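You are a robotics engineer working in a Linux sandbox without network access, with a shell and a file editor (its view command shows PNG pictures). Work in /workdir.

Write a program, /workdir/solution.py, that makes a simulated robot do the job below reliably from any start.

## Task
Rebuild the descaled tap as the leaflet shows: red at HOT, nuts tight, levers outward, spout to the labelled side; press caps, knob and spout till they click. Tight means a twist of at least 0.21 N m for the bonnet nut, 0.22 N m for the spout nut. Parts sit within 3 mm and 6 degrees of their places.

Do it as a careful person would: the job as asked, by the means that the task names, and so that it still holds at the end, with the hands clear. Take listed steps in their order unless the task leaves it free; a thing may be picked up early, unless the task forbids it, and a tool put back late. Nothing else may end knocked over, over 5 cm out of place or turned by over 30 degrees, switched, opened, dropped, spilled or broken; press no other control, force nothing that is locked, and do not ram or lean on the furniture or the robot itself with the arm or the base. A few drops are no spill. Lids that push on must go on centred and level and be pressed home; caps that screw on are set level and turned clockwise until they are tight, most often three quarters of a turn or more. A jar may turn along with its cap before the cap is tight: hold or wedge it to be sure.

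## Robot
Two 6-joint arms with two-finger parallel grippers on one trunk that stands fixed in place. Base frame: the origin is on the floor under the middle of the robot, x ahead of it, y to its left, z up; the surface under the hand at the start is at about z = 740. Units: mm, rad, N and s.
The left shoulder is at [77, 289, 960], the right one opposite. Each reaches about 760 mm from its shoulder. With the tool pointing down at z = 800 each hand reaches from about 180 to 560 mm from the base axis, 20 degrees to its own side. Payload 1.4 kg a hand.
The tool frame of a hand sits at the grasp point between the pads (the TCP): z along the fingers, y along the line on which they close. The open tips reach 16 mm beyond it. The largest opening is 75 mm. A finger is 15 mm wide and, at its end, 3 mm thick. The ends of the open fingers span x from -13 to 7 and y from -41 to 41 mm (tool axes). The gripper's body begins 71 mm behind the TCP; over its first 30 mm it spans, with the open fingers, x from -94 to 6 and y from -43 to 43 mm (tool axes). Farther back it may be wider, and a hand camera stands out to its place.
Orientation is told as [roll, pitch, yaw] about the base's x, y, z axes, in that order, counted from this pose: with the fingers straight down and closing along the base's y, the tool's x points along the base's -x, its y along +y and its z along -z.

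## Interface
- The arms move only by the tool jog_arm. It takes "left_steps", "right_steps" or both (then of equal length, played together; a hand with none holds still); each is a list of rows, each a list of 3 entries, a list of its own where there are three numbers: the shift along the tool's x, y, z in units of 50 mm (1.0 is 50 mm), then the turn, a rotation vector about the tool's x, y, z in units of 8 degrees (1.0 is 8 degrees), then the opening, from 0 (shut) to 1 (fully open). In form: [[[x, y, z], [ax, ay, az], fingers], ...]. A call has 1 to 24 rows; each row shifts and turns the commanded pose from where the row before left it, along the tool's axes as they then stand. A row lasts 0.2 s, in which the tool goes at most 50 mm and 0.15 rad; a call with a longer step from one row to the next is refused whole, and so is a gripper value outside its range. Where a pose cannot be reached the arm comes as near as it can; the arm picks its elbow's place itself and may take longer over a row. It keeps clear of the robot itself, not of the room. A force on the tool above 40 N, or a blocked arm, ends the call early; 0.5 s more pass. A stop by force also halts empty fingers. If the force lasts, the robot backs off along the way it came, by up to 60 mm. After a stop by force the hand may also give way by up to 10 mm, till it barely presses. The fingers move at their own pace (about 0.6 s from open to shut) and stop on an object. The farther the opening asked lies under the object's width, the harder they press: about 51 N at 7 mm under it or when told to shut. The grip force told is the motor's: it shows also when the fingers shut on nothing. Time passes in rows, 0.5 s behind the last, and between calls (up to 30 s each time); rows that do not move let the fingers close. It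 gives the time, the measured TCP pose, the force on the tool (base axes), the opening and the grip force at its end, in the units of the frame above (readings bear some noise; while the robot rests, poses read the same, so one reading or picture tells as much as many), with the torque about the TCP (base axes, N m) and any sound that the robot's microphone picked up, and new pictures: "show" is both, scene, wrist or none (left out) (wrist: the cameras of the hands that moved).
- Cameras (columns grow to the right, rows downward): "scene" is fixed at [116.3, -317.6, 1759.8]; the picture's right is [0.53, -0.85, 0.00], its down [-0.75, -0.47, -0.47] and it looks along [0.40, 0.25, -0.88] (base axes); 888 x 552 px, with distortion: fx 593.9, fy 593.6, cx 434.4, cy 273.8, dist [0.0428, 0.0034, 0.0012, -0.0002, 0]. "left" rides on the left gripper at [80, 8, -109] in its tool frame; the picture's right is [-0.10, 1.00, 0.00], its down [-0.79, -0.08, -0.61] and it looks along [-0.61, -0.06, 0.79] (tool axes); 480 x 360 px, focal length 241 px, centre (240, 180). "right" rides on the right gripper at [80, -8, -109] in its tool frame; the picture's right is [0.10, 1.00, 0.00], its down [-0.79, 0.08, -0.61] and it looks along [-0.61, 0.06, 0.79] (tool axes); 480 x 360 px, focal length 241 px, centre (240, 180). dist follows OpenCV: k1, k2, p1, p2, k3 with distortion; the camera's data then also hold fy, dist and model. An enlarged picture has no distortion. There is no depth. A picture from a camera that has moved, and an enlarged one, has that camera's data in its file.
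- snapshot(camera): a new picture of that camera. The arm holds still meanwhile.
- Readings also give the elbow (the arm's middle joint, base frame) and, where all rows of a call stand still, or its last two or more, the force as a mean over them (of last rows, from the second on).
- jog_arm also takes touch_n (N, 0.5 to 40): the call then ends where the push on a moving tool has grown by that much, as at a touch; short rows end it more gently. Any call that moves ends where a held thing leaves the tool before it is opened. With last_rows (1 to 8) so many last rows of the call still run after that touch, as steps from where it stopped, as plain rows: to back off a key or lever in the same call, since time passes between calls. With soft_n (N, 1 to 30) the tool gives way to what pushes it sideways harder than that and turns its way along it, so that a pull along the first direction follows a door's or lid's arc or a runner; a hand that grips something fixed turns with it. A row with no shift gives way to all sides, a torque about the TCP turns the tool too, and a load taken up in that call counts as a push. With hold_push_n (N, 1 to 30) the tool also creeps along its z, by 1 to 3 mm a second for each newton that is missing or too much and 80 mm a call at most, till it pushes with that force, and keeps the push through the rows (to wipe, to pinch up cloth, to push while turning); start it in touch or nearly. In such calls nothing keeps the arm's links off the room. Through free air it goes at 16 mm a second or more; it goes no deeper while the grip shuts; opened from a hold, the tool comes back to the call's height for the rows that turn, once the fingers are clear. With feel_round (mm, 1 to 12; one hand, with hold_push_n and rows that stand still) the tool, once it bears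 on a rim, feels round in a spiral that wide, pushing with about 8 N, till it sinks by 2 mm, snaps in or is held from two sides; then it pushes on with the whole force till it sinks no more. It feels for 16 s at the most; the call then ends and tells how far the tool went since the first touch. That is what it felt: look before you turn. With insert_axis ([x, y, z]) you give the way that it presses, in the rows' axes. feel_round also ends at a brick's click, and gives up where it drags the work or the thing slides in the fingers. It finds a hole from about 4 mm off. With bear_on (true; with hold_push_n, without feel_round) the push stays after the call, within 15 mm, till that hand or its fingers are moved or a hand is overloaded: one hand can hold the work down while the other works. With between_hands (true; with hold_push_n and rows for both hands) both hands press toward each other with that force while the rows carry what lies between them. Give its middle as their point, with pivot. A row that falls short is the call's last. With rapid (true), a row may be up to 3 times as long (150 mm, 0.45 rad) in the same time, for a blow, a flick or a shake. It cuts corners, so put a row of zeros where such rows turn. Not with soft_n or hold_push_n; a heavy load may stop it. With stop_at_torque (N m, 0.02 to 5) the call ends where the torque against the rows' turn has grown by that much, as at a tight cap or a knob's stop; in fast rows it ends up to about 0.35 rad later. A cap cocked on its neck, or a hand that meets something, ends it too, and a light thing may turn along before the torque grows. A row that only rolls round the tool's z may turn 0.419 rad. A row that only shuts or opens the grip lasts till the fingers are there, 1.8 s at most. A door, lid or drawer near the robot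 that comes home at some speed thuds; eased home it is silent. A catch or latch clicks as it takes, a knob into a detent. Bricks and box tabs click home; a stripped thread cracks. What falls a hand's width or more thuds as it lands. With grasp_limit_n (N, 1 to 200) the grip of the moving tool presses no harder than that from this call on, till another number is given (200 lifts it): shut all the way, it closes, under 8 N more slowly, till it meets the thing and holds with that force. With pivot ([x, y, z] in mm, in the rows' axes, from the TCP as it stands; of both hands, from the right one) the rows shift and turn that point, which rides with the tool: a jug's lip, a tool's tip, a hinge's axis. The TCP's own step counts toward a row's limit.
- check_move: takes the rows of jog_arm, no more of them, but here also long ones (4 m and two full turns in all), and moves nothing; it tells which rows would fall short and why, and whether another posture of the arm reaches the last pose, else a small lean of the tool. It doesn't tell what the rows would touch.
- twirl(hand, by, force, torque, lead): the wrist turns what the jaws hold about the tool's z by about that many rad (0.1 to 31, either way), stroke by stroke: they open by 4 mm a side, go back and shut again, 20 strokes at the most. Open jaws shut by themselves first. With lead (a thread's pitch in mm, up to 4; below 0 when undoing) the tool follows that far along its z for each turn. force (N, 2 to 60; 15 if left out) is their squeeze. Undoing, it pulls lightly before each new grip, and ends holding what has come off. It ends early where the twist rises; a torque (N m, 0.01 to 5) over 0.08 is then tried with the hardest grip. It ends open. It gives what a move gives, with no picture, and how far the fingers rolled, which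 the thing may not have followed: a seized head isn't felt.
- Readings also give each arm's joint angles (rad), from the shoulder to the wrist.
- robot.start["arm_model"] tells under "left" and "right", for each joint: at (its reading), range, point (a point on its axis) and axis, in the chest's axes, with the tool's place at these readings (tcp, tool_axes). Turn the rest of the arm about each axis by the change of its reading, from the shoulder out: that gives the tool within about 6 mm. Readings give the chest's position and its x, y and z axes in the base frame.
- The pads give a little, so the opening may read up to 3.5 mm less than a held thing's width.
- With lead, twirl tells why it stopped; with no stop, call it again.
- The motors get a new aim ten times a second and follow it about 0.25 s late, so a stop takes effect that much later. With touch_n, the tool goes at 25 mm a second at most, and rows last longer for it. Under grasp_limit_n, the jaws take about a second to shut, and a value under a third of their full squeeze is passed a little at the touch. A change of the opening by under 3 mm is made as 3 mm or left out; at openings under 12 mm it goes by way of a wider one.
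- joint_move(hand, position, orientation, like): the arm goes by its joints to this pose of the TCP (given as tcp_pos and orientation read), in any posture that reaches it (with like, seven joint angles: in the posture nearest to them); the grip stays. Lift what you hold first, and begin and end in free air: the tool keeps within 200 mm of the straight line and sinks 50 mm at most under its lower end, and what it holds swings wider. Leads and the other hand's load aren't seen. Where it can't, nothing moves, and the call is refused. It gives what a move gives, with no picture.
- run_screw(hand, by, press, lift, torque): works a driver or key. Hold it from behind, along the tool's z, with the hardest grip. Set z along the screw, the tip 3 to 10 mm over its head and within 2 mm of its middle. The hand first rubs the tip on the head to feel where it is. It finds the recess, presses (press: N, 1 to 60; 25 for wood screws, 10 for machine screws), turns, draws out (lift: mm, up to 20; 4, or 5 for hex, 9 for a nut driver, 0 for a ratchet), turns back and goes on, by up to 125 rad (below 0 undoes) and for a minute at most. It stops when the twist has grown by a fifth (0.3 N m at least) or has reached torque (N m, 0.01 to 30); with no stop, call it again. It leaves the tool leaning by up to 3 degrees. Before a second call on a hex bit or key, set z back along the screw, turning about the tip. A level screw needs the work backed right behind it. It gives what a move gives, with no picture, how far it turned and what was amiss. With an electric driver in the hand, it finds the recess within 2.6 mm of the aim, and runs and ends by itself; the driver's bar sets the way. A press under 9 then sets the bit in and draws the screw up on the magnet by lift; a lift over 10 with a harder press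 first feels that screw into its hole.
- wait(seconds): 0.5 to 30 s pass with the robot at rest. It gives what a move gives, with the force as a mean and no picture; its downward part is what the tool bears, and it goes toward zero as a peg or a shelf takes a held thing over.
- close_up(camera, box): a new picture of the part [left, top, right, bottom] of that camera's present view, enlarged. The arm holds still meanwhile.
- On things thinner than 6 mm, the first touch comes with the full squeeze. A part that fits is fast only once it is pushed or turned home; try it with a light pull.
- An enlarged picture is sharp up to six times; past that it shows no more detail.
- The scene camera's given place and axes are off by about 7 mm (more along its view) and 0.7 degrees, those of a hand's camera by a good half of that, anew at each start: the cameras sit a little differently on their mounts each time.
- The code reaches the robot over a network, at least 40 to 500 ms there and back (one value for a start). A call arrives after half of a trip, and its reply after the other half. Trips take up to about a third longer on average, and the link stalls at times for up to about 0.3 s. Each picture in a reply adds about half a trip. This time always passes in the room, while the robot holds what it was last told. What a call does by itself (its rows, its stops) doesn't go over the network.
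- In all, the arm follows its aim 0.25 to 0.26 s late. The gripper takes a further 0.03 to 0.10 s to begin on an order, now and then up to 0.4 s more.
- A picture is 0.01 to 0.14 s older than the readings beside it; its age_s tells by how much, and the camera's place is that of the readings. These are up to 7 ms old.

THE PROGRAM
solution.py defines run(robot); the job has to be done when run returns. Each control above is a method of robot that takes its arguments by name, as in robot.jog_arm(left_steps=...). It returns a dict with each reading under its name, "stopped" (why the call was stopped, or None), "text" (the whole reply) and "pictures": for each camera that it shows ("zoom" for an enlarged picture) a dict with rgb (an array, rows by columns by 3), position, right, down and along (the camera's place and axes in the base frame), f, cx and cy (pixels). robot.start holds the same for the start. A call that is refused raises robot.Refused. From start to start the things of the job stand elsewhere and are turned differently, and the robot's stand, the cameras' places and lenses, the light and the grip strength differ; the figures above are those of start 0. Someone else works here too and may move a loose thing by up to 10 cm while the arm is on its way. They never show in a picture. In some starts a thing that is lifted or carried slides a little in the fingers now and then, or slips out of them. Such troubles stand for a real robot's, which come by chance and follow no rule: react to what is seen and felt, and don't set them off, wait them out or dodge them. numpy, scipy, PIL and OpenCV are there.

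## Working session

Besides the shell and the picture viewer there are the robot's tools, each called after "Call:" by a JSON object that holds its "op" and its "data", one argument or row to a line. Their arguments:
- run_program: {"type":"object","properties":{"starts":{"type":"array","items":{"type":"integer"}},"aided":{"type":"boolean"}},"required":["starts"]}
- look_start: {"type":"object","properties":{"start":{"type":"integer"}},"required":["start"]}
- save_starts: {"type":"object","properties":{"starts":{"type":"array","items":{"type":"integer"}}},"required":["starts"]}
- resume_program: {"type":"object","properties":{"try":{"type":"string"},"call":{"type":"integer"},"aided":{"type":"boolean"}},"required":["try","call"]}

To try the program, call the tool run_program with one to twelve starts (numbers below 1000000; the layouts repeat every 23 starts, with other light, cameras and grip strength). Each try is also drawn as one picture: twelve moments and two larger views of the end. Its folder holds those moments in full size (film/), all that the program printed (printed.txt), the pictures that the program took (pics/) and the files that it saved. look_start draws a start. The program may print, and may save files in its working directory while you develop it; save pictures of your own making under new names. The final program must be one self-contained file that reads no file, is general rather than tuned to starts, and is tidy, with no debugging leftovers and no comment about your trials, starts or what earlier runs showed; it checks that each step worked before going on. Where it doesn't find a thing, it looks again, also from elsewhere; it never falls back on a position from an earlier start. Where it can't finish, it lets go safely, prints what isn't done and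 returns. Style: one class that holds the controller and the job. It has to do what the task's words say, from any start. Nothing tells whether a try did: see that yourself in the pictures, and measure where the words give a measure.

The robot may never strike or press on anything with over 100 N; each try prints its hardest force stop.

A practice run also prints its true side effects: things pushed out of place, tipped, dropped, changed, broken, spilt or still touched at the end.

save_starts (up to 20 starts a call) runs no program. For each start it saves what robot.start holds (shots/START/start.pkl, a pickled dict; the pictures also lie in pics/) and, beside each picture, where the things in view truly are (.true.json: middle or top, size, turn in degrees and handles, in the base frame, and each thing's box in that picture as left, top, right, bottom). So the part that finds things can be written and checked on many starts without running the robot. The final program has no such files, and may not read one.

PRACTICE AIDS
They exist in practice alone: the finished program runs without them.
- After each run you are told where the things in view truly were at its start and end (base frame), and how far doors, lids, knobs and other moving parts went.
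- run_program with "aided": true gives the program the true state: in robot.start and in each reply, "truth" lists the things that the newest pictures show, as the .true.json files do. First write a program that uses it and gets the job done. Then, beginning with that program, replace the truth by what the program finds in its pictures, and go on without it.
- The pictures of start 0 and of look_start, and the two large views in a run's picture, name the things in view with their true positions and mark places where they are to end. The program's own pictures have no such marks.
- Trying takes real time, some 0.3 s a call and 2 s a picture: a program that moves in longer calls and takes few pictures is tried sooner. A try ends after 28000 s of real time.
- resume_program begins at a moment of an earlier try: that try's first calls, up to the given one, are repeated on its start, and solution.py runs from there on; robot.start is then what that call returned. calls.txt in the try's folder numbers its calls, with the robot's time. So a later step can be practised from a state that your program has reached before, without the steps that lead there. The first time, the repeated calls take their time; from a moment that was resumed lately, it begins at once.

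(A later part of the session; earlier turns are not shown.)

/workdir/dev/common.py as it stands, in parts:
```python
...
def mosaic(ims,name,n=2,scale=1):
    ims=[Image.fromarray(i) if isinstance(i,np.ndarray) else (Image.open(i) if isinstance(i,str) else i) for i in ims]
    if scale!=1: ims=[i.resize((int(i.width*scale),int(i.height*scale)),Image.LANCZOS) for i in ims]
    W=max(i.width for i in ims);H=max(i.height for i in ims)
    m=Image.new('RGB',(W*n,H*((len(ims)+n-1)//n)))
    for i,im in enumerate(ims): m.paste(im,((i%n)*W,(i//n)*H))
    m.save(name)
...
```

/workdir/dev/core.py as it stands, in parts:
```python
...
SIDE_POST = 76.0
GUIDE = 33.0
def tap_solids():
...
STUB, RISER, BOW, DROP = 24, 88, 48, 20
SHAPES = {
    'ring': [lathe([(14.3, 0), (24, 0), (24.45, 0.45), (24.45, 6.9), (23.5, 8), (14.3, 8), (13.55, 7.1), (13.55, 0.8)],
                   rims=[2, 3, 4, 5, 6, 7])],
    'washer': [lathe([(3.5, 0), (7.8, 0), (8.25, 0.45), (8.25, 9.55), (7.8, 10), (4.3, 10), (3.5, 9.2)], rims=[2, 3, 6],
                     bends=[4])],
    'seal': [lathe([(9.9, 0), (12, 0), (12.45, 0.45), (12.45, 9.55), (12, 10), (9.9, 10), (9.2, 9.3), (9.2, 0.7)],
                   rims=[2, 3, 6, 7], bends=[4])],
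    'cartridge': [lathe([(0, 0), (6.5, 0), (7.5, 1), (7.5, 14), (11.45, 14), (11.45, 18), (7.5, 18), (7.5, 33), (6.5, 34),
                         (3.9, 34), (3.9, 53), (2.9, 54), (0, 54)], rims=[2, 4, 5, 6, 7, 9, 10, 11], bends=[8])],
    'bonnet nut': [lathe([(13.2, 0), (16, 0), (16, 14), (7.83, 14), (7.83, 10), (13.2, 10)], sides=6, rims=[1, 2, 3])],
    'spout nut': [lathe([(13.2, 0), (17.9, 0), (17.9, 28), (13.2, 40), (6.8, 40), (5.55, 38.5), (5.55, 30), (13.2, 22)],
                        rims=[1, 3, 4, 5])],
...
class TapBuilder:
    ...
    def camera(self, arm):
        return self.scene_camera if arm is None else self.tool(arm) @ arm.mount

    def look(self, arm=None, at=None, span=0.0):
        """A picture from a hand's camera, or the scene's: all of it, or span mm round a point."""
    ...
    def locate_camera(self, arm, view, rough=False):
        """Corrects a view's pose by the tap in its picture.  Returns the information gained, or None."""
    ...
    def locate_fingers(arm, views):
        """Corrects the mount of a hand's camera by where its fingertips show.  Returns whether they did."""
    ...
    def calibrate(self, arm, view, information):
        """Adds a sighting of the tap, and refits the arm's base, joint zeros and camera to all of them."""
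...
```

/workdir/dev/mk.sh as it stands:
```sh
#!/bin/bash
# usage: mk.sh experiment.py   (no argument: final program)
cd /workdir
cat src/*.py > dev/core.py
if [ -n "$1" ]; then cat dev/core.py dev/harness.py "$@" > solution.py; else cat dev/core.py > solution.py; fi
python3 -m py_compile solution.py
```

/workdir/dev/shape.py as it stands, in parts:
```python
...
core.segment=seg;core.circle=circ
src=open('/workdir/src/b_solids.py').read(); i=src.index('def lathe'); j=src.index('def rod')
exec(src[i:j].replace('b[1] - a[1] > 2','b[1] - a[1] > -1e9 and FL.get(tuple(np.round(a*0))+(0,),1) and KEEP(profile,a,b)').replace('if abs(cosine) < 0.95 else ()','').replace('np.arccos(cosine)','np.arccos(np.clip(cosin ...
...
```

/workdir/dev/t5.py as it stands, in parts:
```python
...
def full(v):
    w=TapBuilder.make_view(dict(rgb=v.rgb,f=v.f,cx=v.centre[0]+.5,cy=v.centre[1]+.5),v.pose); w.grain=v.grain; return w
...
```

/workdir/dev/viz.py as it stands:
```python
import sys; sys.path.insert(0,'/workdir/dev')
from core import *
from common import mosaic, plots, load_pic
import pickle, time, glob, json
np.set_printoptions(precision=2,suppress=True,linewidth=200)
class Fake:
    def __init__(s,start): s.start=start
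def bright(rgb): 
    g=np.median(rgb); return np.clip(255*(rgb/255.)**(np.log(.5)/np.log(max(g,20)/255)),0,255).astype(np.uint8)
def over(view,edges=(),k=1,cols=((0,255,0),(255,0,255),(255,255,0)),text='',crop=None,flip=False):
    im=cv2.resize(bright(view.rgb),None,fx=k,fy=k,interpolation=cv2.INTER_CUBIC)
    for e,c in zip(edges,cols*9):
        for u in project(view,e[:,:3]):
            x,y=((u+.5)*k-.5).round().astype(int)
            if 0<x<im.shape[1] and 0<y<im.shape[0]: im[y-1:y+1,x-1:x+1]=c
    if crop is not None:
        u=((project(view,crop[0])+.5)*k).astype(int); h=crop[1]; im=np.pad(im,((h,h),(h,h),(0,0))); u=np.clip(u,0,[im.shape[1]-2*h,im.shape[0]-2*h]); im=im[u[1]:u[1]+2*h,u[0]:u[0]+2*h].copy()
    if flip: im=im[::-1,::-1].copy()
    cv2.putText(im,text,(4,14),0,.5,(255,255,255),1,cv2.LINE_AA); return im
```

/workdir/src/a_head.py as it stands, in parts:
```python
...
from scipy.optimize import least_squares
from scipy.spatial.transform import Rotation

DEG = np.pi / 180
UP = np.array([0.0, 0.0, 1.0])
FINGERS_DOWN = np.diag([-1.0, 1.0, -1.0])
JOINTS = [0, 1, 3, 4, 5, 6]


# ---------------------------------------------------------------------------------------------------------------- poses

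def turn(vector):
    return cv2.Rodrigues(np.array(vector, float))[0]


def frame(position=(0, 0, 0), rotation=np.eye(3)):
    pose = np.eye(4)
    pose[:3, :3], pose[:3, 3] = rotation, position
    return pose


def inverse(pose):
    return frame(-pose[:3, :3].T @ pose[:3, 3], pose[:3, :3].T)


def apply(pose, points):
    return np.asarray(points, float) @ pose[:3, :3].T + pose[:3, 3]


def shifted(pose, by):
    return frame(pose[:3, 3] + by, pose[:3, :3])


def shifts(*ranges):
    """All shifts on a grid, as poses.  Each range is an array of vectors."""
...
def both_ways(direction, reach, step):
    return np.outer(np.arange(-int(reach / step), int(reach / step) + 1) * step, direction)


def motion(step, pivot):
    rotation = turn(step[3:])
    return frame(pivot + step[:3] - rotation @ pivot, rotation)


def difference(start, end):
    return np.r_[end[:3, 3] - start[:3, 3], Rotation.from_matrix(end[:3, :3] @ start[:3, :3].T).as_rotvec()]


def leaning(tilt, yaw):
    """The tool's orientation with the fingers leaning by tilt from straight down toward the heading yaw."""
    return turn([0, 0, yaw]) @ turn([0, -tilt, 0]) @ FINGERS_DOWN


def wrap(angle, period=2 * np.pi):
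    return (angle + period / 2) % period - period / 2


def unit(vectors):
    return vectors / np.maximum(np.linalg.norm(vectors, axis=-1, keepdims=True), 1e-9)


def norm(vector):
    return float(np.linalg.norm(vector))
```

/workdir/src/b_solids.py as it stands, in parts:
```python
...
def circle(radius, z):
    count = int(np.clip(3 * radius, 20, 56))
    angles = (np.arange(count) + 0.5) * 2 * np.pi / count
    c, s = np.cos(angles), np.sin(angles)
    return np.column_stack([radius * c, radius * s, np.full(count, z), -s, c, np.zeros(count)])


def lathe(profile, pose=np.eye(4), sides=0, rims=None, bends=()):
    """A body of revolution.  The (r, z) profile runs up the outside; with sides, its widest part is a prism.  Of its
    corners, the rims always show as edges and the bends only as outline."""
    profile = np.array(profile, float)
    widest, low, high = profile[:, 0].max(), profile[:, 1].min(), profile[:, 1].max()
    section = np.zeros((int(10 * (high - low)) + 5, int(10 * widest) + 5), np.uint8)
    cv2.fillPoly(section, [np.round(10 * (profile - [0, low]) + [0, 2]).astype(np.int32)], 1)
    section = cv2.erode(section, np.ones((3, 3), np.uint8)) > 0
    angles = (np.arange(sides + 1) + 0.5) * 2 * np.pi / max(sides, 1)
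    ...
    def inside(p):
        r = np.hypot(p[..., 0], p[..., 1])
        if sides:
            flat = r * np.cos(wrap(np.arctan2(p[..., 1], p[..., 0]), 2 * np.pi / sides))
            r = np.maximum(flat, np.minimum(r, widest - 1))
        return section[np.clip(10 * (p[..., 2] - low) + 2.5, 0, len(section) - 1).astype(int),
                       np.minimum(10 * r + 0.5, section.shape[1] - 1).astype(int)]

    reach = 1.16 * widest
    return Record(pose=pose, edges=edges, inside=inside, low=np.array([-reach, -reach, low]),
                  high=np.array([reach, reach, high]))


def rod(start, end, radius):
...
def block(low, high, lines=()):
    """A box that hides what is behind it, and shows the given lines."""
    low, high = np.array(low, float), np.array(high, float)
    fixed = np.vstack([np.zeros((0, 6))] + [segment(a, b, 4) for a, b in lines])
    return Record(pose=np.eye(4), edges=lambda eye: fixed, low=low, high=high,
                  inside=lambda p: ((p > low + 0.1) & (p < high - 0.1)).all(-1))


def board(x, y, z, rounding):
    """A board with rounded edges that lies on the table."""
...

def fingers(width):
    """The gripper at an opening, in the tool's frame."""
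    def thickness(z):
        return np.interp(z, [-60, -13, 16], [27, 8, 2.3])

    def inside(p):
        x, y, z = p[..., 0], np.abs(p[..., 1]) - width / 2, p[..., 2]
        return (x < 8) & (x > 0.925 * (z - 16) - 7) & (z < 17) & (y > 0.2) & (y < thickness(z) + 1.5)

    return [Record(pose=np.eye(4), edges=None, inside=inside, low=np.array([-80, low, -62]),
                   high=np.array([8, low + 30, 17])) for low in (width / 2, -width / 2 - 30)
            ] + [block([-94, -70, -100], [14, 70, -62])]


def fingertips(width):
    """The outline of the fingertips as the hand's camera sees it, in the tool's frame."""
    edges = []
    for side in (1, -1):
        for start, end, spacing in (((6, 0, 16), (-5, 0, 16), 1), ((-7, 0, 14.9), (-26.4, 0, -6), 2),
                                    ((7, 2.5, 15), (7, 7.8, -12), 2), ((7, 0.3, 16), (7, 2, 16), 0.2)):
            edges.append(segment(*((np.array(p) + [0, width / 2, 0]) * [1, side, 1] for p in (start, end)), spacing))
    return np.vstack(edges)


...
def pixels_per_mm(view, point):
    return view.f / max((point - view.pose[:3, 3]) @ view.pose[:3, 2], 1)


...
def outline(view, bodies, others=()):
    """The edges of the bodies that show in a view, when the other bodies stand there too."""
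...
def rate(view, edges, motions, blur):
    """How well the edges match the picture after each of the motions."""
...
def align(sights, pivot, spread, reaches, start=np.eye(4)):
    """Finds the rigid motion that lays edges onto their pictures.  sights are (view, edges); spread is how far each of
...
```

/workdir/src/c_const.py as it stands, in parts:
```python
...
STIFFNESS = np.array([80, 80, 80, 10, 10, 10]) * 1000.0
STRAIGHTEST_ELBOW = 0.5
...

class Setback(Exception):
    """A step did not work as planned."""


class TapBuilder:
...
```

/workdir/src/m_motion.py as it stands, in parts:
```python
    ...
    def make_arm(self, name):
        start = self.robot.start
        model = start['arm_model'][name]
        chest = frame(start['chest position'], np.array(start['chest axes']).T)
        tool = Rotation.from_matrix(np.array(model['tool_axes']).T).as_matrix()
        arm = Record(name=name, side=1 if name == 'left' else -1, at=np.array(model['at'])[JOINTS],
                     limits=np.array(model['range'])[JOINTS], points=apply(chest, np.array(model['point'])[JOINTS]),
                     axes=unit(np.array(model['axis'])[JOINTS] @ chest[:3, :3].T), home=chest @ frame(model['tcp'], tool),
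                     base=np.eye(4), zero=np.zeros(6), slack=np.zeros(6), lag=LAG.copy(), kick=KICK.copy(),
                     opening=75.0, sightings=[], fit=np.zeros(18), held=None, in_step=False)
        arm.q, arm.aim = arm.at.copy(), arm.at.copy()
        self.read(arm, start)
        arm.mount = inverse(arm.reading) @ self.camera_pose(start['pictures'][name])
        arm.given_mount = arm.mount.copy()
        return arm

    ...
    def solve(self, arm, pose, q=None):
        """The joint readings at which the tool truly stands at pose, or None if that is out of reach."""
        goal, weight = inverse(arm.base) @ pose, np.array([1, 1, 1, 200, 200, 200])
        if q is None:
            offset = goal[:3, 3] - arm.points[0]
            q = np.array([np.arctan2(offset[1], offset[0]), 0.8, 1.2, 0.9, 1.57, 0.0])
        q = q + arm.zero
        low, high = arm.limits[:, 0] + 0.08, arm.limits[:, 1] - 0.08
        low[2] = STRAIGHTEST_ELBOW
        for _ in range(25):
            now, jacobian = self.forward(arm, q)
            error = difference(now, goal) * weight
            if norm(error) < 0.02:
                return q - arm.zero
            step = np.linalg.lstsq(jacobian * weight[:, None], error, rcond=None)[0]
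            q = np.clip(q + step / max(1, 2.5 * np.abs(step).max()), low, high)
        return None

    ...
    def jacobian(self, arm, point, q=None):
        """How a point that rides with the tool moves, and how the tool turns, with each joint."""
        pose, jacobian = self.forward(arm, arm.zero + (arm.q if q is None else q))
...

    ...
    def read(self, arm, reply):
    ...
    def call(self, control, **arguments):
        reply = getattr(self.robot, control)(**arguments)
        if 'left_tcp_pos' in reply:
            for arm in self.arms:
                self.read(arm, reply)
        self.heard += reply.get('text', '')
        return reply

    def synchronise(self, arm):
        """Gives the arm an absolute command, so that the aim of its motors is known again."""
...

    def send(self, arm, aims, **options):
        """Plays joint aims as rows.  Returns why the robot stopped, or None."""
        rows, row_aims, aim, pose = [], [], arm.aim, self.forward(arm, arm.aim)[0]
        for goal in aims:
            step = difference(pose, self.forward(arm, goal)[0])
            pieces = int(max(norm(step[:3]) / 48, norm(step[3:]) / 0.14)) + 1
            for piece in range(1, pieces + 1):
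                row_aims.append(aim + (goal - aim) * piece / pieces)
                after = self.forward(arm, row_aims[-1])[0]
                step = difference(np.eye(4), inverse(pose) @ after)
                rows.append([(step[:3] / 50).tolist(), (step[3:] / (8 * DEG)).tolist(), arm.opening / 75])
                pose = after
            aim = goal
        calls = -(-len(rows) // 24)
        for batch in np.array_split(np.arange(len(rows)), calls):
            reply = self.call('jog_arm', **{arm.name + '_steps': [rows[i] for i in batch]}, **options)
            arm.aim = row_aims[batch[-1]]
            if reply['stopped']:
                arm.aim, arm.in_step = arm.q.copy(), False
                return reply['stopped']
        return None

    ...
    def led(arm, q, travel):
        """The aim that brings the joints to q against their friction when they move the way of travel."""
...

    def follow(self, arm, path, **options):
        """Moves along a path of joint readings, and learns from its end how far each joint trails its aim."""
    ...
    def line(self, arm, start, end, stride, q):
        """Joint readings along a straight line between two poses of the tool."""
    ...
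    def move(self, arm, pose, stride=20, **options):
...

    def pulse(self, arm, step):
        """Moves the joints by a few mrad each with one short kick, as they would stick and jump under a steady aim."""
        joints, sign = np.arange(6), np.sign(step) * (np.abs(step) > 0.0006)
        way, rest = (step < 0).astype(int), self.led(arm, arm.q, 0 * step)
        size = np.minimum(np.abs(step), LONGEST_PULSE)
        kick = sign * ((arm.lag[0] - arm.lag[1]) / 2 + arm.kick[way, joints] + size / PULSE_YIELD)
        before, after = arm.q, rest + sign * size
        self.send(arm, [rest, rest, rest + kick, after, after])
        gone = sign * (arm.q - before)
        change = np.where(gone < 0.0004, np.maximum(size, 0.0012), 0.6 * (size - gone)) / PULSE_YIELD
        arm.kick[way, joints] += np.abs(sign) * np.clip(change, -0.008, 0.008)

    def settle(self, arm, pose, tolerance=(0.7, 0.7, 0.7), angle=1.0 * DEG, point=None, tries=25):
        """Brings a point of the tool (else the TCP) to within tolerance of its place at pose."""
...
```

```bash
cd /workdir && python3 - <<'E'
p='src/b_solids.py'; s=open(p).read()
s=s.replace('''    reach = 1.16 * widest
    return Record(pose=pose, edges=edges, inside=inside, low=np.array([-reach, -reach, low]),
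                  high=np.array([reach, reach, high]))''','''    reach = 1.16 * widest
    levels = np.vstack([np.linspace(a, b, int(norm(b - a) / 6) + 2) for a, b in zip(profile, profile[1:])])
    skin = np.vstack([circle(r * (reach / widest if sides else 1), z)[::2, :3] for r, z in levels])
    return Record(pose=pose, edges=edges, inside=inside, skin=thinned(skin), low=np.array([-reach, -reach, low]),
                  high=np.array([reach, reach, high]))''')
s=s.replace('''def lathe(profile,''','''def thinned(points):
    return points[np.unique(np.round(points / 4), axis=0, return_index=True)[1]]


def lathe(profile,''')
s=s.replace('''    return Record(pose=np.eye(4), edges=lambda eye: fixed, low=low, high=high,
''','''    x, y = np.meshgrid(*(np.linspace(a, b, int((b - a) / 9) + 2) for a, b in zip(low[:2], high[:2])))
    skin = np.column_stack([x.ravel(), y.ravel(), np.full(x.size, high[2])])
    return Record(pose=np.eye(4), edges=lambda eye: fixed, skin=skin, low=low, high=high,
''')
s=s.replace('''def fingers(width):
    """The gripper at an opening, in the tool's frame."""
    def thickness(z):
        return np.interp(z, [-60, -13, 16], [27, 8, 2.3])

    def inside(p):
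        x, y, z = p[..., 0], np.abs(p[..., 1]) - width / 2, p[..., 2]
        return (x < 8) & (x > 0.925 * (z - 16) - 7) & (z < 17) & (y > 0.2) & (y < thickness(z) + 1.5)

    return [Record(pose=np.eye(4), edges=None, inside=inside, low=np.array([-80, low, -62]),
                   high=np.array([8, low + 30, 17])) for low in (width / 2, -width / 2 - 30)
            ] + [block([-94, -70, -100], [14, 70, -62])]
''','''def skin(body):
    return np.vstack([apply(body.pose @ solid.pose, solid.skin) for solid in body.solids])


def finger_thickness(z):
    return np.interp(z, [-62, -15, 14], [27, 8, 2.3])


def fingers(width):
    """The gripper at an opening, in the tool's frame."""
    def inside(p):
        x, y, z = p[..., 0], np.abs(p[..., 1]) - width / 2, p[..., 2]
        return (x < 8) & (x > 0.925 * (z - 14) - 7.5) & (z < 15.5) & (y > 0.2) & (y < finger_thickness(z) + 1.5)

    return [Record(pose=np.eye(4), inside=inside, low=np.array([-80, low, -64]), high=np.array([8, low + 30, 16]))
            for low in (width / 2, -width / 2 - 30)] + [block([-94, -70, -100], [14, 70, -64])]


def gripper_gap(points, narrow, wide):
    """How near points in the tool's frame come to the hand, while its opening goes from narrow to wide."""
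    def outside(*excess):
        excess = np.array(excess)
        return (np.linalg.norm(np.maximum(excess, 0), axis=0) + np.minimum(excess.max(0), 0)).min(initial=200)

    x, y, z = points[:, 0], np.abs(points[:, 1]), points[:, 2]
    return min(outside(np.maximum(x - 7, 0.73 * (0.925 * (z - 16) - 6 - x)), np.maximum(z - 16, -71 - z),
                       np.maximum(narrow / 2 - y, y - wide / 2 - finger_thickness(z))),
               outside(np.maximum(x - 8, -94 - x), y - max(48, wide / 2 + 30), np.maximum(z + 64, -105 - z)),
               outside(np.hypot(x + 44, y) - 52, np.maximum(z + 100, -280 - z)),
               outside(np.maximum(x - 80, -x), y - 20, np.abs(z + 122) - 18),
               outside(np.linalg.norm(points - CAMERA_BODY, axis=1) - CAMERA_RADIUS))
''')
s=s.replace('''        for start, end, spacing in (((6, 0, 16), (-5, 0, 16), 1), ((-7, 0, 14.9), (-26.4, 0, -6), 2),
                                    ((7, 2.5, 15), (7, 7.8, -12), 2), ((7, 0.3, 16), (7, 2, 16), 0.2)):''','''        for start, end, spacing in (((6, 0, 14.2), (-5, 0, 14.2), 1), ((-7, 0, 13.1), (-26.4, 0, -7.8), 2),
                                    ((7, 2.5, 13.2), (7, 7.8, -13.8), 2), ((7, 0.3, 14.2), (7, 2, 14.2), 0.2)):''')
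open(p,'w').write(s)
p='src/a_head.py'; s=open(p).read()
s=s.replace('''JOINTS = [0, 1, 3, 4, 5, 6]
''','''JOINTS = [0, 1, 3, 4, 5, 6]
FINGERTIP = np.array([7.0, 0.0, 16.0])
CAMERA_BODY, CAMERA_RADIUS = np.array([87.0, 0.0, -118.0]), 30.0
''').replace("UP = np.array([0.0, 0.0, 1.0])","AHEAD, LEFT, UP = np.eye(3)").replace("from scipy.spatial.transform","from scipy.spatial import cKDTree\nfrom scipy.spatial.transform")
s=s.replace('''def wrap(angle''','''def spin(angle, point=np.zeros(3)):
    """A turn about the vertical through a point."""
    return motion(np.array([0, 0, 0, 0, 0, angle]), point)


def bearing(vector):
    return float(np.arctan2(vector[1], vector[0]))


def wrap(angle''')
open(p,'w').write(s)
p='src/m_motion.py'; s=open(p).read()
s=s.replace("            offset = goal[:3, 3] - arm.points[0]\n            q = np.array([np.arctan2(offset[1], offset[0]), 0.8,","            q = np.array([bearing(goal[:3, 3] - arm.points[0]), 0.8,")
s=s.replace('''        rows, row_aims, aim, pose = [], [], arm.aim''','''        if not arm.in_step:
            self.synchronise(arm)
        rows, row_aims, aim, pose = [], [], arm.aim''')
s=s.replace('''    def pulse(self, arm, step):''','''    def loaded(self, arm, q, force, point):
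        """The aim at which the tool, held up at q, pushes straight down at a point with that force."""
        bend = self.jacobian(arm, point, q)[:3].T @ (-force * UP) / STIFFNESS
        return self.led(arm, q, bend) + bend

    def set_fingers(self, arm, opening, **options):
        arm.opening = opening
        self.send(arm, [arm.aim] * 3, **options)

    def pulse(self, arm, step):''')
open(p,'w').write(s)
E
cat > src/b_vkinds.py <<'E'

# For each kind of part: where the fingertips take it, its width there, and how hard they squeeze (N).  Then, as heights
# of its bottom over the table: the gates, where it meets something on its way down, and its seat.  Parts that are not
# round have a period, and the headings from which the hand can take them.
def kind(hold, width, squeeze, gates, seat, period=0, headings=()):
    return Record(hold=np.array(hold, float), width=width, squeeze=squeeze, gates=gates, seat=seat, period=period * DEG,
                  headings=np.array(headings) * DEG)


KINDS = {
    'ring': kind((0, 0, 1.5), 48.9, 15, (80,), 50),
    'seal': kind((0, 0, 2.5), 24.9, 4, (80,), 66),
    'washer': kind((0, 0, 5), 16.5, 6, (80,), 56),
    'cartridge': kind((0, 0, 21), 15, 25, (80,), 66),
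    'bonnet nut': kind((0, 0, 2), 32, 40, (120, 90), 74, 60, range(30, 360, 60)),
    'spout nut': kind((0, 0, 10), 35.8, 40, (80, 76), 59),
    'bell': kind((0, 0, 8), 46.9, 20, (120, 88, 61), 58),
    'lever': kind((0, 0, 2), 25, 40, (120,), 100, 360, (-135, -125, -55, -45, 45, 55, 125, 135)),
    'cap': kind((0, 0, 1.5), 17.9, 20, (120,), 113),
    'rod': kind((0, 0, 70), 5.9, 30, (68,), 50),
    'knob': kind((0, 0, 3), 14.4, 30, (140,), 130),
    'spout': kind((2 * BOW, 0, STUB + RISER - DROP + 3), 21, 50, (100,), 100 - STUB, 360, range(90, 271, 10)),
}
E
cat > src/p_plan.py <<'E'

    # -------------------------------------------------------------------------------------------------------- planning

    def bodies(self, without=None):
        """All that stands on the table."""
        return [self.tap, *self.scenery] + [p for p in self.parts if p is not without and p.state in ('loose', 'fitted')]

    def obstacles(self, without=None):
        return np.vstack([skin(body) for body in self.bodies(without)])

    def gap(self, pose, obstacles, narrow, wide):
        """How near the hand at a pose comes to the obstacles or, with its camera, to the table."""
        near = obstacles[np.abs(obstacles[:, :2] - pose[:2, 3]).max(1) < 230]
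        return min(gripper_gap(apply(inverse(pose), near), narrow, wide),
                   apply(pose, CAMERA_BODY)[2] - CAMERA_RADIUS - self.table)

    def raised(self, arm, pose, height):
        """The pose at a greater height, drawn toward the shoulder if the reach calls for that."""
        pose = shifted(pose, max(height - pose[2, 3], 0) * UP)
        for _ in range(30):
            if self.solve(arm, pose) is not None:
                return pose
            pose = shifted(pose, 8 * unit((arm.points[0] - pose[:3, 3]) * [1, 1, 0]))
        raise Setback('a pose is out of reach')

    def travel(self, arm, goal):
        """Goes up, across and down to a pose, just high enough to clear everything."""
        start, obstacles = self.tool(arm), self.obstacles()
        tree = cKDTree(obstacles)
        load = skin(Record(pose=arm.held.grip, solids=arm.held.solids))[::3] if arm.held else FINGERTIP[None]

        def clear(q):
            pose = self.tool(arm, q)
            points = apply(pose, load)
            return min(self.gap(pose, obstacles, 0, max(arm.width, arm.opening)), points[:, 2].min() - self.table,
                       tree.query(points, distance_upper_bound=50)[0].min()) > TRAVEL_GAP

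        for height in max(start[2, 3], goal[2, 3]) + np.arange(0, 330, 20):
            first, last = self.raised(arm, start, height), self.raised(arm, goal, height)
            rise = self.line(arm, start, first, 18, arm.q)
            over = self.solve(arm, last)
            across = np.linspace(rise[-1], over, int(np.abs(over - rise[-1]).max() / 0.06) + 2)
            if all(clear(q) for q in across):
                break
        self.expect(self.follow(arm, [*rise, *across, *self.line(arm, last, goal, 18, over)]))

    @staticmethod
    def expect(stopped):
        if stopped:
            raise Setback(f'the arm stopped: {stopped}')

    def park(self, arm):
        """Takes an arm out of the scene camera's view."""
        if arm.post != 'parked':
            arm.post = None
            self.travel(arm, frame([230, arm.side * 500, self.table + 250], leaning(0, arm.side * 0.8)))
            arm.post = 'parked'

    def stand_by(self, arm):
        """Takes an arm to where it leaves room for the other one and watches the tap from the side."""
        if arm.post != 'watching':
            arm.post = None
            self.set_fingers(arm, 75)
            self.travel(arm, shifted(frame(self.tap.pose[:3, 3], leaning(30 * DEG, -arm.side * 55 * DEG)),
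                                     [-165, arm.side * 235, 215]))
            arm.post = 'watching'

    @staticmethod
    def grip_pose(part, pose, tilt, yaw):
        """The tool's pose when it holds a part that stands at pose."""
        short = 6 * max(0.0, 1 - tilt / (45 * DEG)) * np.array([np.cos(yaw), np.sin(yaw), 0])
        return frame(apply(pose, part.kind.hold) - short, leaning(tilt, yaw)) @ frame(-FINGERTIP)

    def grips(self, part, pose, seated=False):
        """The ways to hold a part at a pose, by the name of the grip: for each the cost, the arm and the tool's pose.
        A part can be carried from one pose to another with a grip of the same name."""
        point, obstacles = apply(pose, part.kind.hold), self.obstacles(part)
        aside = np.linalg.norm(obstacles[:, :2] - point[:2], axis=1)
        obstacles = obstacles[(aside > 27) | ((aside > 14) & (obstacles[:, 2] > point[2]))]
        screwed, keyed = seated and 'nut' in part.name, part.kind.period > np.pi
        lifts = (0, 25, part.kind.gates[0] - part.kind.seat + 25 if seated else 50)
        found = {}
        for arm in [self.right] if screwed else self.arms:
            heading = bearing(point - arm.points[0])
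            if norm((point - arm.points[0])[:2]) > 720:
                continue
            if part.kind.period and not screwed:
                yaws = bearing(pose[:3, 0]) + part.kind.headings
            else:
                yaws = heading + np.arange(-75, 76, 15) * DEG
            for tilt in TILTS:
                for index, yaw in enumerate(yaws):
                    swing = wrap(yaw - heading - screwed * STROKE / 2)
                    grip = self.grip_pose(part, pose, tilt, yaw)
                    poses = [shifted(grip, lift * UP) for lift in lifts] + [spin(-STROKE, point) @ grip] * screwed
                    cost = np.inf if abs(swing) > 2 else self.strain(arm, poses, obstacles, part.kind.width)
                    cost += swing ** 2 + (tilt / (30 * DEG) - 0.5) ** 2
                    name = arm.name, tilt, index if keyed else 0
                    if cost < found.get(name, (np.inf,))[0]:
                        found[name] = cost, arm, grip
        return found

    def strain(self, arm, poses, obstacles, width):
        """How awkward it is for an arm to work at these poses."""
        q, elbow, room = None, np.inf, np.inf
        for pose in poses:
            q = self.solve(arm, pose, q)
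            if q is None:
                return np.inf
            elbow, room = min(elbow, q[2]), min(room, (np.minimum(q - arm.limits[:, 0], arm.limits[:, 1] - q)).min())
        gap = min(self.gap(pose, obstacles, width, width + SPREAD) for pose in poses)
        if gap < 1 or elbow < STRAIGHTEST_ELBOW + 0.08 or room < 0.15:
            return np.inf
        return (max(0.0, 12 - gap) / 4) ** 2 + (max(0.0, 0.95 - elbow) / 0.25) ** 2 + (max(0.0, 0.4 - room) / 0.2) ** 2

    @staticmethod
    def best_carry(taking, leaving):
        """The cheapest grip that suits two poses: its cost, the arm, and the tool's pose at each."""
        carries = [(taking[name][0] + leaving[name][0], *taking[name][1:], leaving[name][2])
                   for name in taking if name in leaving]
        return min(carries, key=lambda carry: carry[0], default=(np.inf,))

    def free_spots(self, part):
        """Places in front of the tap where a part can be put down, the roomiest first."""
        obstacles = self.obstacles(part)
        tree = cKDTree(obstacles[obstacles[:, 2] < self.table + 200, :2])
        spots = np.array([[x, y, 0] for x in range(-150, -99, 15) for y in range(-90, 181, 15)]) + self.tap.pose[:3, 3]
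        room = np.minimum(tree.query(spots[:, :2])[0], 75) - 0.05 * np.abs(spots[:, 1])
        chosen = []
        for spot in spots[np.argsort(-room)]:
            if len(chosen) < 3 and all(norm(spot - other) > 40 for other in chosen):
                chosen.append(spot)
        return chosen, tree

    def plan(self, part):
        """How to take a part to its seat or, if one grip cannot do that, to a stop on the table.
        Returns the arm, the tool's pose at both ends, and the part's pose at the stop or None."""
        taking, seating = self.grips(part, part.pose), self.grips(part, part.seat, True)
        cost, *best = self.best_carry(taking, seating)
        best.append(None)
        if cost > RELAY_COST:
            spots, tree = self.free_spots(part)
            for spot in spots:
                for yaw in np.arange(0, part.kind.period or 0.1, 15 * DEG):
                    stop = frame(spot, turn(yaw * UP))
                    if tree.query(skin(Record(pose=stop, solids=part.solids))[:, :2])[0].min() > 15:
                        resting = self.grips(part, stop)
                        first, second = self.best_carry(taking, resting), self.best_carry(resting, seating)
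                        if first[0] + second[0] + RELAY_COST < cost:
                            cost, best = first[0] + second[0] + RELAY_COST, [*first[1:], stop]
        if cost == np.inf:
            raise Setback('no grip reaches it')
        return best
E
cat > src/q_handle.py <<'E'

    # ------------------------------------------------------------------------------------------------------- measuring

    def grippers(self):
        return [Record(pose=self.tool(arm), solids=fingers(arm.width)) for arm in self.arms]

    @staticmethod
    def extent(part):
        """The middle of what is looked at on a part, in its own frame, and the span that shows it."""
        if part.name in ('rod', 'spout'):
            return part.kind.hold, 70.0
        points = skin(Record(pose=np.eye(4), solids=part.solids))
        return (points.min(0) + points.max(0)) / 2, norm(np.ptp(points, axis=0)) + 22

    def match(self, views, part, motions, spread, others):
        """Moves a part by the best of the motions, then fits it to the views.  Returns the matched share."""
        def sights():
            return [(view, outline(view, [part], others)) for view in views]

        centre = apply(part.pose, self.extent(part)[0])
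        scores = sum(rate(view, edges, motions, max(1.5, 0.4 * pixels_per_mm(view, centre))) * len(edges)
                     for view, edges in sights() if len(edges))
        part.pose = motions[np.argmax(scores)] @ part.pose
        for reaches in (4, 3), (2.5, 2, 1.5):
            moved, _, share = align(sights(), apply(part.pose, self.extent(part)[0]), spread, reaches)
            part.pose = moved @ part.pose
        self.note('match', views, [part], others, share)
        return share

    def sight_loose(self, arm, part, reach):
        """Measures a standing part with a hand's camera.  Returns whether it is within reach mm of where it was."""
        middle, span = self.extent(part)
        before, others = part.pose, self.grippers() + self.bodies(part)
        centre = apply(before, middle)
        view = self.look(arm, centre, span + 2 * reach)
        turns = both_ways(1, min(part.kind.period / 2, reach * 1.5 * DEG), 3 * DEG).ravel()
        grid = shifts(both_ways(AHEAD, reach, 0.8), both_ways(LEFT, reach, 0.8))
        motions = np.concatenate([grid @ spin(angle, centre) for angle in turns])
        lean = 0.02 if part.name in ('rod', 'spout') else 0.001
        share = self.match([view], part, motions, [5, 5, 1.5, lean, lean, 0.1 if part.kind.period else 1e-4], others)
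        if share < 0.55:
            part.pose = before
        return share >= 0.55

    def register(self, view, at, others):
        """Corrects the pose of an enlarged view by the tap as it is built so far."""
        fixed = [self.tap] + [part for part in self.parts if part.state == 'fitted']
        edges = outline(view, fixed, others)
        if len(edges) < 30:
            return 0.0
        motions = shifts(both_ways(view.pose[:3, 0], 6, 0.4), both_ways(view.pose[:3, 1], 6, 0.4))
        moved = motions[rate(view, edges, motions, max(1.5, 0.3 * pixels_per_mm(view, at))).argmax()]
        moved, _, share = align([(view, edges)], at, [3, 3, 3, 0.004, 0.004, 0.004], (4, 3, 2, 1.5), moved)
        view.pose = inverse(moved) @ view.pose
        self.note('register', [view], fixed, others, share)
        return share

    def sight_held(self, arm, reach):
        """Measures, from both hands, where the held part is over the tap.  Returns whether it was seen."""
        part, tool = arm.held, self.tool(arm)
        part.pose = tool @ part.grip
        at = part.pose[:3, 3] + (0 if part.name == 'spout' else min(self.extent(part)[0][2], 20) - 10) * UP
        span = float(np.clip(2 * part.kind.width, 70, 100))
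        views = [self.look(eye, at, span) for eye in (arm, self.other(arm))]
        for view in views:
            self.register(view, at, self.grippers() + [part])
        seen_tool = views[0].pose @ inverse(arm.mount)
        part.pose = seen_tool @ part.grip
        motions = shifts(*(both_ways(axis, min(reach, limit), 0.5) for axis, limit in zip(tool[:3, :3].T, (10, 2, 10))))
        others = [Record(pose=seen_tool, solids=fingers(arm.width))] + self.bodies()
        share = self.match(views, part, motions, [2, 2, 2, 0.02, 0.02, 0.05 if part.kind.period else 1e-4], others)
        print('    held', 'cam', difference(tool, seen_tool)[:3], 'grip change', difference(seen_tool @ part.grip, part.pose) * [1, 1, 1, 57, 57, 57], '%.2f' % share)  # DEV
        if share >= 0.45:
            part.grip = inverse(seen_tool) @ part.pose
        part.pose = seen_tool @ part.grip
        return share >= 0.45

    def other(self, arm):
        return self.left if arm is self.right else self.right

    # -------------------------------------------------------------------------------------------------------- handling

    def take(self, arm, part, grip):
        """Takes a part with the tool at grip, following the part to where it is seen."""
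        relative = inverse(part.pose) @ grip
        self.stand_by(self.other(arm))
        arm.post, arm.in_step = None, False
        arm.opening = min(75, part.kind.width + SPREAD)
        self.travel(arm, shifted(grip, 40 * UP))
        if not self.sight_loose(arm, part, 14):
            raise Setback('it is not where it was')
        for height, reach in (14, 5), (3, 3):
            self.expect(self.move(arm, shifted(part.pose @ relative, height * UP), 6))
            if not self.sight_loose(arm, part, reach):
                raise Setback('it is not where it was')
            print('    take', height, part.pose[:3, 3], difference(part.pose @ relative, self.tool(arm)) * [1, 1, 1, 57, 57, 57])  # DEV
        self.settle(arm, part.pose @ relative, (1.0, 1.0, 0.6), point=FINGERTIP)
        print('    settled', difference(part.pose @ relative, self.tool(arm)) * [1, 1, 1, 57, 57, 57])  # DEV
        self.set_fingers(arm, 0, grasp_limit_n=part.kind.squeeze)
        print('    width', arm.width, arm.grip)  # DEV
        if not -6 < arm.width - part.kind.width < 3:
            raise Setback('the fingers missed it')
        part.grip = inverse(self.tool(arm)) @ part.pose
        part.grip[1, 3] -= apply(part.grip, part.kind.hold)[1]
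        part.state, arm.held = 'held', part
        self.expect(self.move(arm, shifted(self.tool(arm), 40 * UP), 6))

    def carrying(self, arm, pose, grip):
        """The tool's pose that brings the held part to a pose; a round part is turned to suit the planned grip."""
        part = arm.held
        tool = pose @ inverse(part.grip)
        if part.kind.period < np.pi:
            tool = spin(bearing(grip[:3, 1]) - bearing(tool[:3, 1]), pose[:3, 3]) @ tool
        return tool

    def let_go(self, arm, pose, state):
        part = arm.held
        self.send(arm, [self.led(arm, arm.q, np.zeros(6))])
        self.set_fingers(arm, min(75, part.kind.width + SPREAD))
        part.pose, part.state, arm.held = pose, state, None
        self.expect(self.move(arm, shifted(self.tool(arm), 35 * UP), 7))

    def press(self, arm, tool, force, point):
        """Pushes the tool down toward a pose, with a force to spare when it is there."""
        aim = self.loaded(arm, self.solve(arm, tool, arm.q), force, point)
        self.expect(self.send(arm, [*np.linspace(arm.aim, aim, int(force / 3) + 3)[1:], aim, aim]))

    def put_down(self, arm, stop, grip):
        tool = self.carrying(arm, stop, grip)
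        self.travel(arm, shifted(tool, 25 * UP))
        self.expect(self.move(arm, shifted(tool, 4 * UP), 6))
        self.press(arm, shifted(tool, -1 * UP), 0.5, stop[:3, 3])
        pose = self.tool(arm) @ arm.held.grip
        self.let_go(arm, frame([*pose[:2, 3], self.table], turn(bearing(pose[:3, 0]) * UP)), 'loose')

    def over_seat(self, part, height):
        return shifted(part.seat, (height - part.kind.seat) * UP)

    def line_up(self, arm, grip, gate, nudge=np.zeros(3)):
        """Brings the held part to just over a gate, so that a dip of the shoulder takes it straight in."""
        part = arm.held
        for attempt in range(7):
            if not self.sight_held(arm, 3 if attempt else 6):
                raise Setback('it cannot be seen in the hand')
            dip = self.jacobian(arm, part.pose[:3, 3])[:3, 1]
            goal = shifted(self.over_seat(part, gate), nudge + (HOVER + 1) * dip / dip[2] - UP)
            seen_tool = part.pose @ inverse(part.grip)
            step = difference(part.pose, self.carrying(arm, goal, seen_tool) @ part.grip)
            print('    line_up', gate, step * [1, 1, 1, 57, 57, 57])  # DEV
            if norm(step[:2]) < 0.55 + 0.08 * attempt and abs(step[2]) < 1.3 and norm(step[3:]) < 2 * DEG:
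                break
            tool = motion(step, (self.tool(arm) @ part.grip)[:3, 3]) @ self.tool(arm)
            if norm(step[:3]) > 9 or norm(step[3:]) > 3 * DEG:
                self.expect(self.move(arm, shifted(tool, 2 * UP), 5))
            self.settle(arm, tool, (0.45, 0.45, 0.9), 1.3 * DEG, part.grip[:3, 3], 8)
        return part.pose[2, 3] - self.table - gate

    def dip(self, arm, depth):
        """Lowers the tool with the shoulder alone, as the other joints then keep still.  Returns how far it sank."""
        before, shoulder = self.tool(arm), np.eye(6)[1]
        angle = depth / -self.jacobian(arm, before[:3, 3])[2, 1]
        aims = [self.led(arm, arm.q + share * angle * shoulder, shoulder) for share in (0.2, 0.4, 0.6, 0.8, 1, 1)]
        self.expect(self.send(arm, aims))
        return before[2, 3] - self.tool(arm)[2, 3]

    def insert(self, arm, grip):
        """Takes the held part through its gates.  Returns the tool's pose at which the part would be seated."""
        part = arm.held
        self.travel(arm, self.carrying(arm, self.over_seat(part, part.kind.gates[0] + 12), grip))
        for gate in part.kind.gates:
            height = self.line_up(arm, grip, gate)
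            offset = part.pose[:3, 3] - (self.tool(arm) @ part.grip)[:3, 3]
            sunk = self.dip(arm, height + 8) - height
            print('    gate', gate, 'sunk', round(sunk, 1), arm.force)  # DEV
        return shifted(self.carrying(arm, part.seat, self.tool(arm)), -offset)
E
python3 - <<'E'
p='/workdir/src/c_const.py'; s=open(p).read()
s=s.replace('''

class Setback''','''
TILTS = np.array([8, 14, 20, 26, 32, 38, 44, 50, 56]) * DEG
SPREAD = 16.0
HOVER = 2.5
TRAVEL_GAP = 20.0
STROKE = 60 * DEG
RELAY_COST = 12.0


class Setback''')
open(p,'w').write(s)
p='/workdir/src/m_motion.py'; s=open(p).read()
s=s.replace("held=None, in_step=False)","held=None, in_step=False, post=None)")
open(p,'w').write(s)
E
cat > exp/lib.py <<'E'
def slim(v): return Record(**{k:x for k,x in vars(v).items() if k not in('image','maps')})
NOTES=[]
def _note(self,tag,views,bodies,others,share):
    for v in views:
        k=len(NOTES); e=outline(v,bodies,others)
        NOTES.append(dict(k=k,tag=tag,n=self.robot.n,name=getattr(bodies[-1],'name','tap'),share=share,view=slim(v),edges=e.astype('f'),poses=[(getattr(x,'name','tap'),x.pose.copy()) for x in bodies],
            arms=[(self.tool(a),a.width) for a in self.arms]))
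TapBuilder.note=_note; OUT['notes']=NOTES
def heading(a,p): return np.arctan2(p[1]-a.points[0][1],p[0]-a.points[0][0])
def mkpart(name,xy,yaw=0,z=740,colour=None): return Record(name=name,kind=KINDS[name],solids=SHAPES[name],pose=frame([*xy,z],turn([0,0,yaw*DEG])),state='loose',colour=colour,grip=None)
def scenery(b):
    b.table=740; b.tap=Record(pose=frame([520,-100,740]),solids=tap_solids()); b.scenery=[Record(pose=frame([585,190,740]),solids=board(22,110,38,1))]
def layout4(b):
    b.parts=[mkpart('ring',(406,-224)),mkpart('ring',(378,-322)),mkpart('ring',(421,-468)),mkpart('seal',(421,46)),mkpart('washer',(407,106)),mkpart('washer',(395,159)),
      mkpart('cartridge',(585,220),z=764,colour='red'),mkpart('cartridge',(585,275),z=764,colour='blue'),mkpart('bonnet nut',(437,271),-120),mkpart('bonnet nut',(490,169),-106),
      mkpart('spout nut',(520,-479)),mkpart('bell',(456,-318)),mkpart('bell',(466,-394)),
      mkpart('lever',(654-26.5*np.cos(-107*DEG),-234-26.5*np.sin(-107*DEG)),-107),mkpart('lever',(647-26.5*np.cos(-127*DEG),-447-26.5*np.sin(-127*DEG)),-127),
      mkpart('cap',(553,-404),colour='red'),mkpart('cap',(535,-328),colour='blue'),mkpart('rod',(585,165)),mkpart('knob',(662,-375)),mkpart('spout',(585,110),180,778-STUB)]
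    for p,s in zip(b.parts,[1,0,-1,0,1,-1,1,-1,1,-1,0,1,-1,1,-1,1,-1,0,0,0]):
        p.side=s; p.seat=b.tap.pose@frame([GUIDE*(p.name in('rod','knob')),s*SIDE_POST,p.kind.seat],turn([0,0,np.pi if p.name=='spout' else s*np.pi/2]))
def calib(b,a):
    c=b.tap.pose[:3,3]; h=heading(a,c); a.post=None
    for i,(tilt,dy,back,z) in enumerate(((5,0,110,150),(10,20,90,130),(20,-20,70,120),(30,0,50,110),(15,15,130,100))):
        y=h+dy*DEG; T=frame(c+[0,0,z]-(back+(50 if a.side>0 else 0))*np.array([np.cos(y),np.sin(y),0]),leaning(tilt*DEG,y))
        if b.solve(a,T) is None: print('skip'); continue
        b.travel(a,T); v=b.look(a)
        if not a.sightings: print('fingers',b.locate_fingers(a,[v]),a.mount[:3,3]); v.pose=b.camera(a)
        p0=v.pose; v.share=0; I=b.locate_camera(a,v,len(a.sightings)<2)
        print(a.name,'%.2f'%v.share,difference(p0@frame([0,0,150]),v.pose@frame([0,0,150]))[:3])
        if I is not None: b.calibrate(a,v,I)
def save(b,tag):
    st=dict(arms=[{k:v for k,v in vars(a).items() if k!='held'} for a in b.arms],held=[None if a.held is None else [p is a.held for p in b.parts].index(True) for a in b.arms],
      parts=[{k:v for k,v in vars(p).items() if k not in('solids','kind')} for p in b.parts],tap=b.tap.pose,scenery=[s.pose for s in b.scenery],
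      rest={k:v for k,v in vars(b).items() if k not in('robot','arms','left','right','parts','tap','scenery')},start={k:v for k,v in b.robot.start.items()})
    pickle.dump(st,open('ck_%s.pkl'%tag,'wb')); print('== checkpoint',tag,'call',b.robot.n,'t',b.robot.last['t'])
def restore(spy,path):
    st=pickle.load(open(path,'rb')); now=spy.start; spy.start=st['start']; b=TapBuilder(spy); scenery(b); vars(b).update(st['rest']); b.tap.pose=st['tap']
    for s,p in zip(b.scenery,st['scenery']): s.pose=p
    b.parts=[Record(**p,solids=SHAPES[p['name']],kind=KINDS[p['name']]) for p in st['parts']]
    for p in b.parts: p.seat=p.seat.copy(); p.seat[2,3]=b.table+p.kind.seat
    for a,d,h in zip(b.arms,st['arms'],st['held']): vars(a).update(d); a.held=None if h is None else b.parts[h]
    if 'left_tcp_pos' in now:
        for a in b.arms: b.read(a,now)
    return b
E
cat > dev/p1.py <<'E'
from viz import *
OUT={}
exec(open('/workdir/exp/lib.py').read())
st=pickle.load(open('shots/4/start.pkl','rb')); b=TapBuilder(Fake(st)); scenery(b); layout4(b)
print(len(b.obstacles()))
def d(T): return '%.0f/%.0f'%(np.arccos(-T[2,2])/DEG,bearing(T[:3,1])/DEG-90)
for p in b.parts:
    for k in range(2):
        t=time.time()
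        try: a,g1,g2,stop=b.plan(p)
        except Setback as e: print(p.name,e); break
        print(p.name,p.side,a.name,d(g1),d(g2),None if stop is None else (stop[:2,3],round(bearing(stop[:3,0])/DEG)),'%.1fs'%(time.time()-t))
        if stop is None: break
        p.pose=stop
    p.pose=p.seat; p.state='fitted'
for a in b.arms: print(b.solve(a,shifted(frame(b.tap.pose[:3, 3], leaning(30 * DEG, -a.side * 55 * DEG)),[-165, a.side * 235, 215])))
E
dev/mk.sh && python3 dev/p1.py
```

```text
8518
ring 1 left 38/-57 38/-20 None 2.6s
ring 0 right 38/-4 38/-6 None 2.7s
ring -1 right 20/-25 20/15 None 1.7s
seal 0 right 20/44 20/24 None 2.7s
washer 1 right 26/64 26/31 None 2.7s
washer -1 right 26/54 26/15 None 2.5s
cartridge 1 left 32/-9 32/-35 None 2.0s
cartridge -1 left 50/-3 50/-46 None 2.1s
bonnet nut 1 left 14/-30 14/-30 (array([385., -40.]), 0) 7.9s
bonnet nut 1 right 26/30 26/46 None 1.5s
bonnet nut -1 left 38/-76 38/-30 (array([385., -40.]), 0) 8.0s
bonnet nut -1 right 14/30 14/45 None 1.6s
spout nut 0 right 20/-21 20/39 None 1.6s
bell 1 right 26/-3 26/31 None 2.0s
bell -1 right 14/-13 14/15 None 1.9s
lever 1 right 38/28 38/-45 (array([385., -40.]), 180) 56.8s
lever 1 right 26/-235 26/35 None 1.6s
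lever -1 right 38/-2 38/35 None 0.9s
cap 1 right 26/-12 26/31 None 1.9s
cap -1 right 14/-3 14/30 None 1.9s
rod 0 left 50/-29 50/-39 None 2.6s
knob 0 right 32/-7 32/22 None 2.1s
spout 0 left 32/-40 32/-40 None 4.6s
[ 0.44 -0.02  1.98  0.72  1.32 -0.46]
[-0.26 -0.02  1.96  1.01  1.08 -1.17]
```

```bash
cd /workdir && cat > exp/e4.py <<'E'
def fit_simple(b,p):
    while True:
        a,g1,g2,stop=b.plan(p); print('##',p.name,p.side,a.name,'relay' if stop is not None else '')
        b.take(a,p,g1)
        if stop is None: break
        b.put_down(a,stop,g2)
    seated=b.insert(a,g2)
    if p.name!='washer':
        b.move(a,shifted(seated,1*UP),4); print('    left',difference(seated,b.tool(a))*[1,1,1,57,57,57],a.force)
        b.press(a,seated,3,p.seat[:3,3]); print('    pressed',difference(seated,b.tool(a))*[1,1,1,57,57,57],a.force)
    b.let_go(a,p.seat,'fitted'); check(b,a,p)
def check(b,a,p):
    at=apply(p.seat,b.extent(p)[0]); p.state='loose'
    V=[b.look(e,at,80) for e in (a,b.other(a))]
    for v in V: b.register(v,at,b.grippers()+[p])
    if p.name!='washer':
        s=b.match(V,p,shifts(np.outer(np.arange(-8,32,.5),UP)),[1,1,2,.02,.02,.05 if p.kind.period else 1e-4],b.grippers()+b.bodies(p)); print('    check',difference(p.seat,p.pose)*[1,1,1,57,57,57],'%.2f'%s)
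    p.state='fitted'; p.pose=p.seat
def main(spy):
    b=TapBuilder(spy); scenery(b); layout4(b)
    for a in b.arms: b.park(a)
    for a in b.arms: calib(b,a); b.stand_by(a)
    save(b,'cal')
    for i,p in enumerate(b.parts[:8]):
        fit_simple(b,p); save(b,str(i))
E
cat > dev/nv.py <<'E'
from viz import *
import sys
L=pickle.load(open(sys.argv[1]+'/log.pkl','rb')); N=L['out']['notes']
if len(sys.argv)==2: print(' '.join('%d:%s/%s/%.2f'%(n['k'],n['tag'][0],n['name'][:4],n['share']) for n in N)); sys.exit()
ks=[]
for a in sys.argv[2].split(','):
    ks+=list(range(int(a.split(':')[0]),int(a.split(':')[1]))) if ':' in a else [int(a)]
plain='p' in sys.argv[3:]; sc=[float(x) for x in sys.argv[3:] if x[0] in '01']; sc=sc[0] if sc else .8
ims=[over(N[k]['view'],[] if plain else [N[k]['edges']],k=sc*480/N[k]['view'].rgb.shape[1],flip=N[k]['view'].rgb.shape[1]!=888,text='%d n%d %s %s %.2f'%(N[k]['k'],N[k]['n'],N[k]['tag'],N[k]['name'],N[k]['share'])) for k in ks]
mosaic(ims,'m1.png',max(1,int(1560/(480*sc))))
E
dev/mk.sh exp/lib.py exp/e4.py
```

```text
(no output)
```

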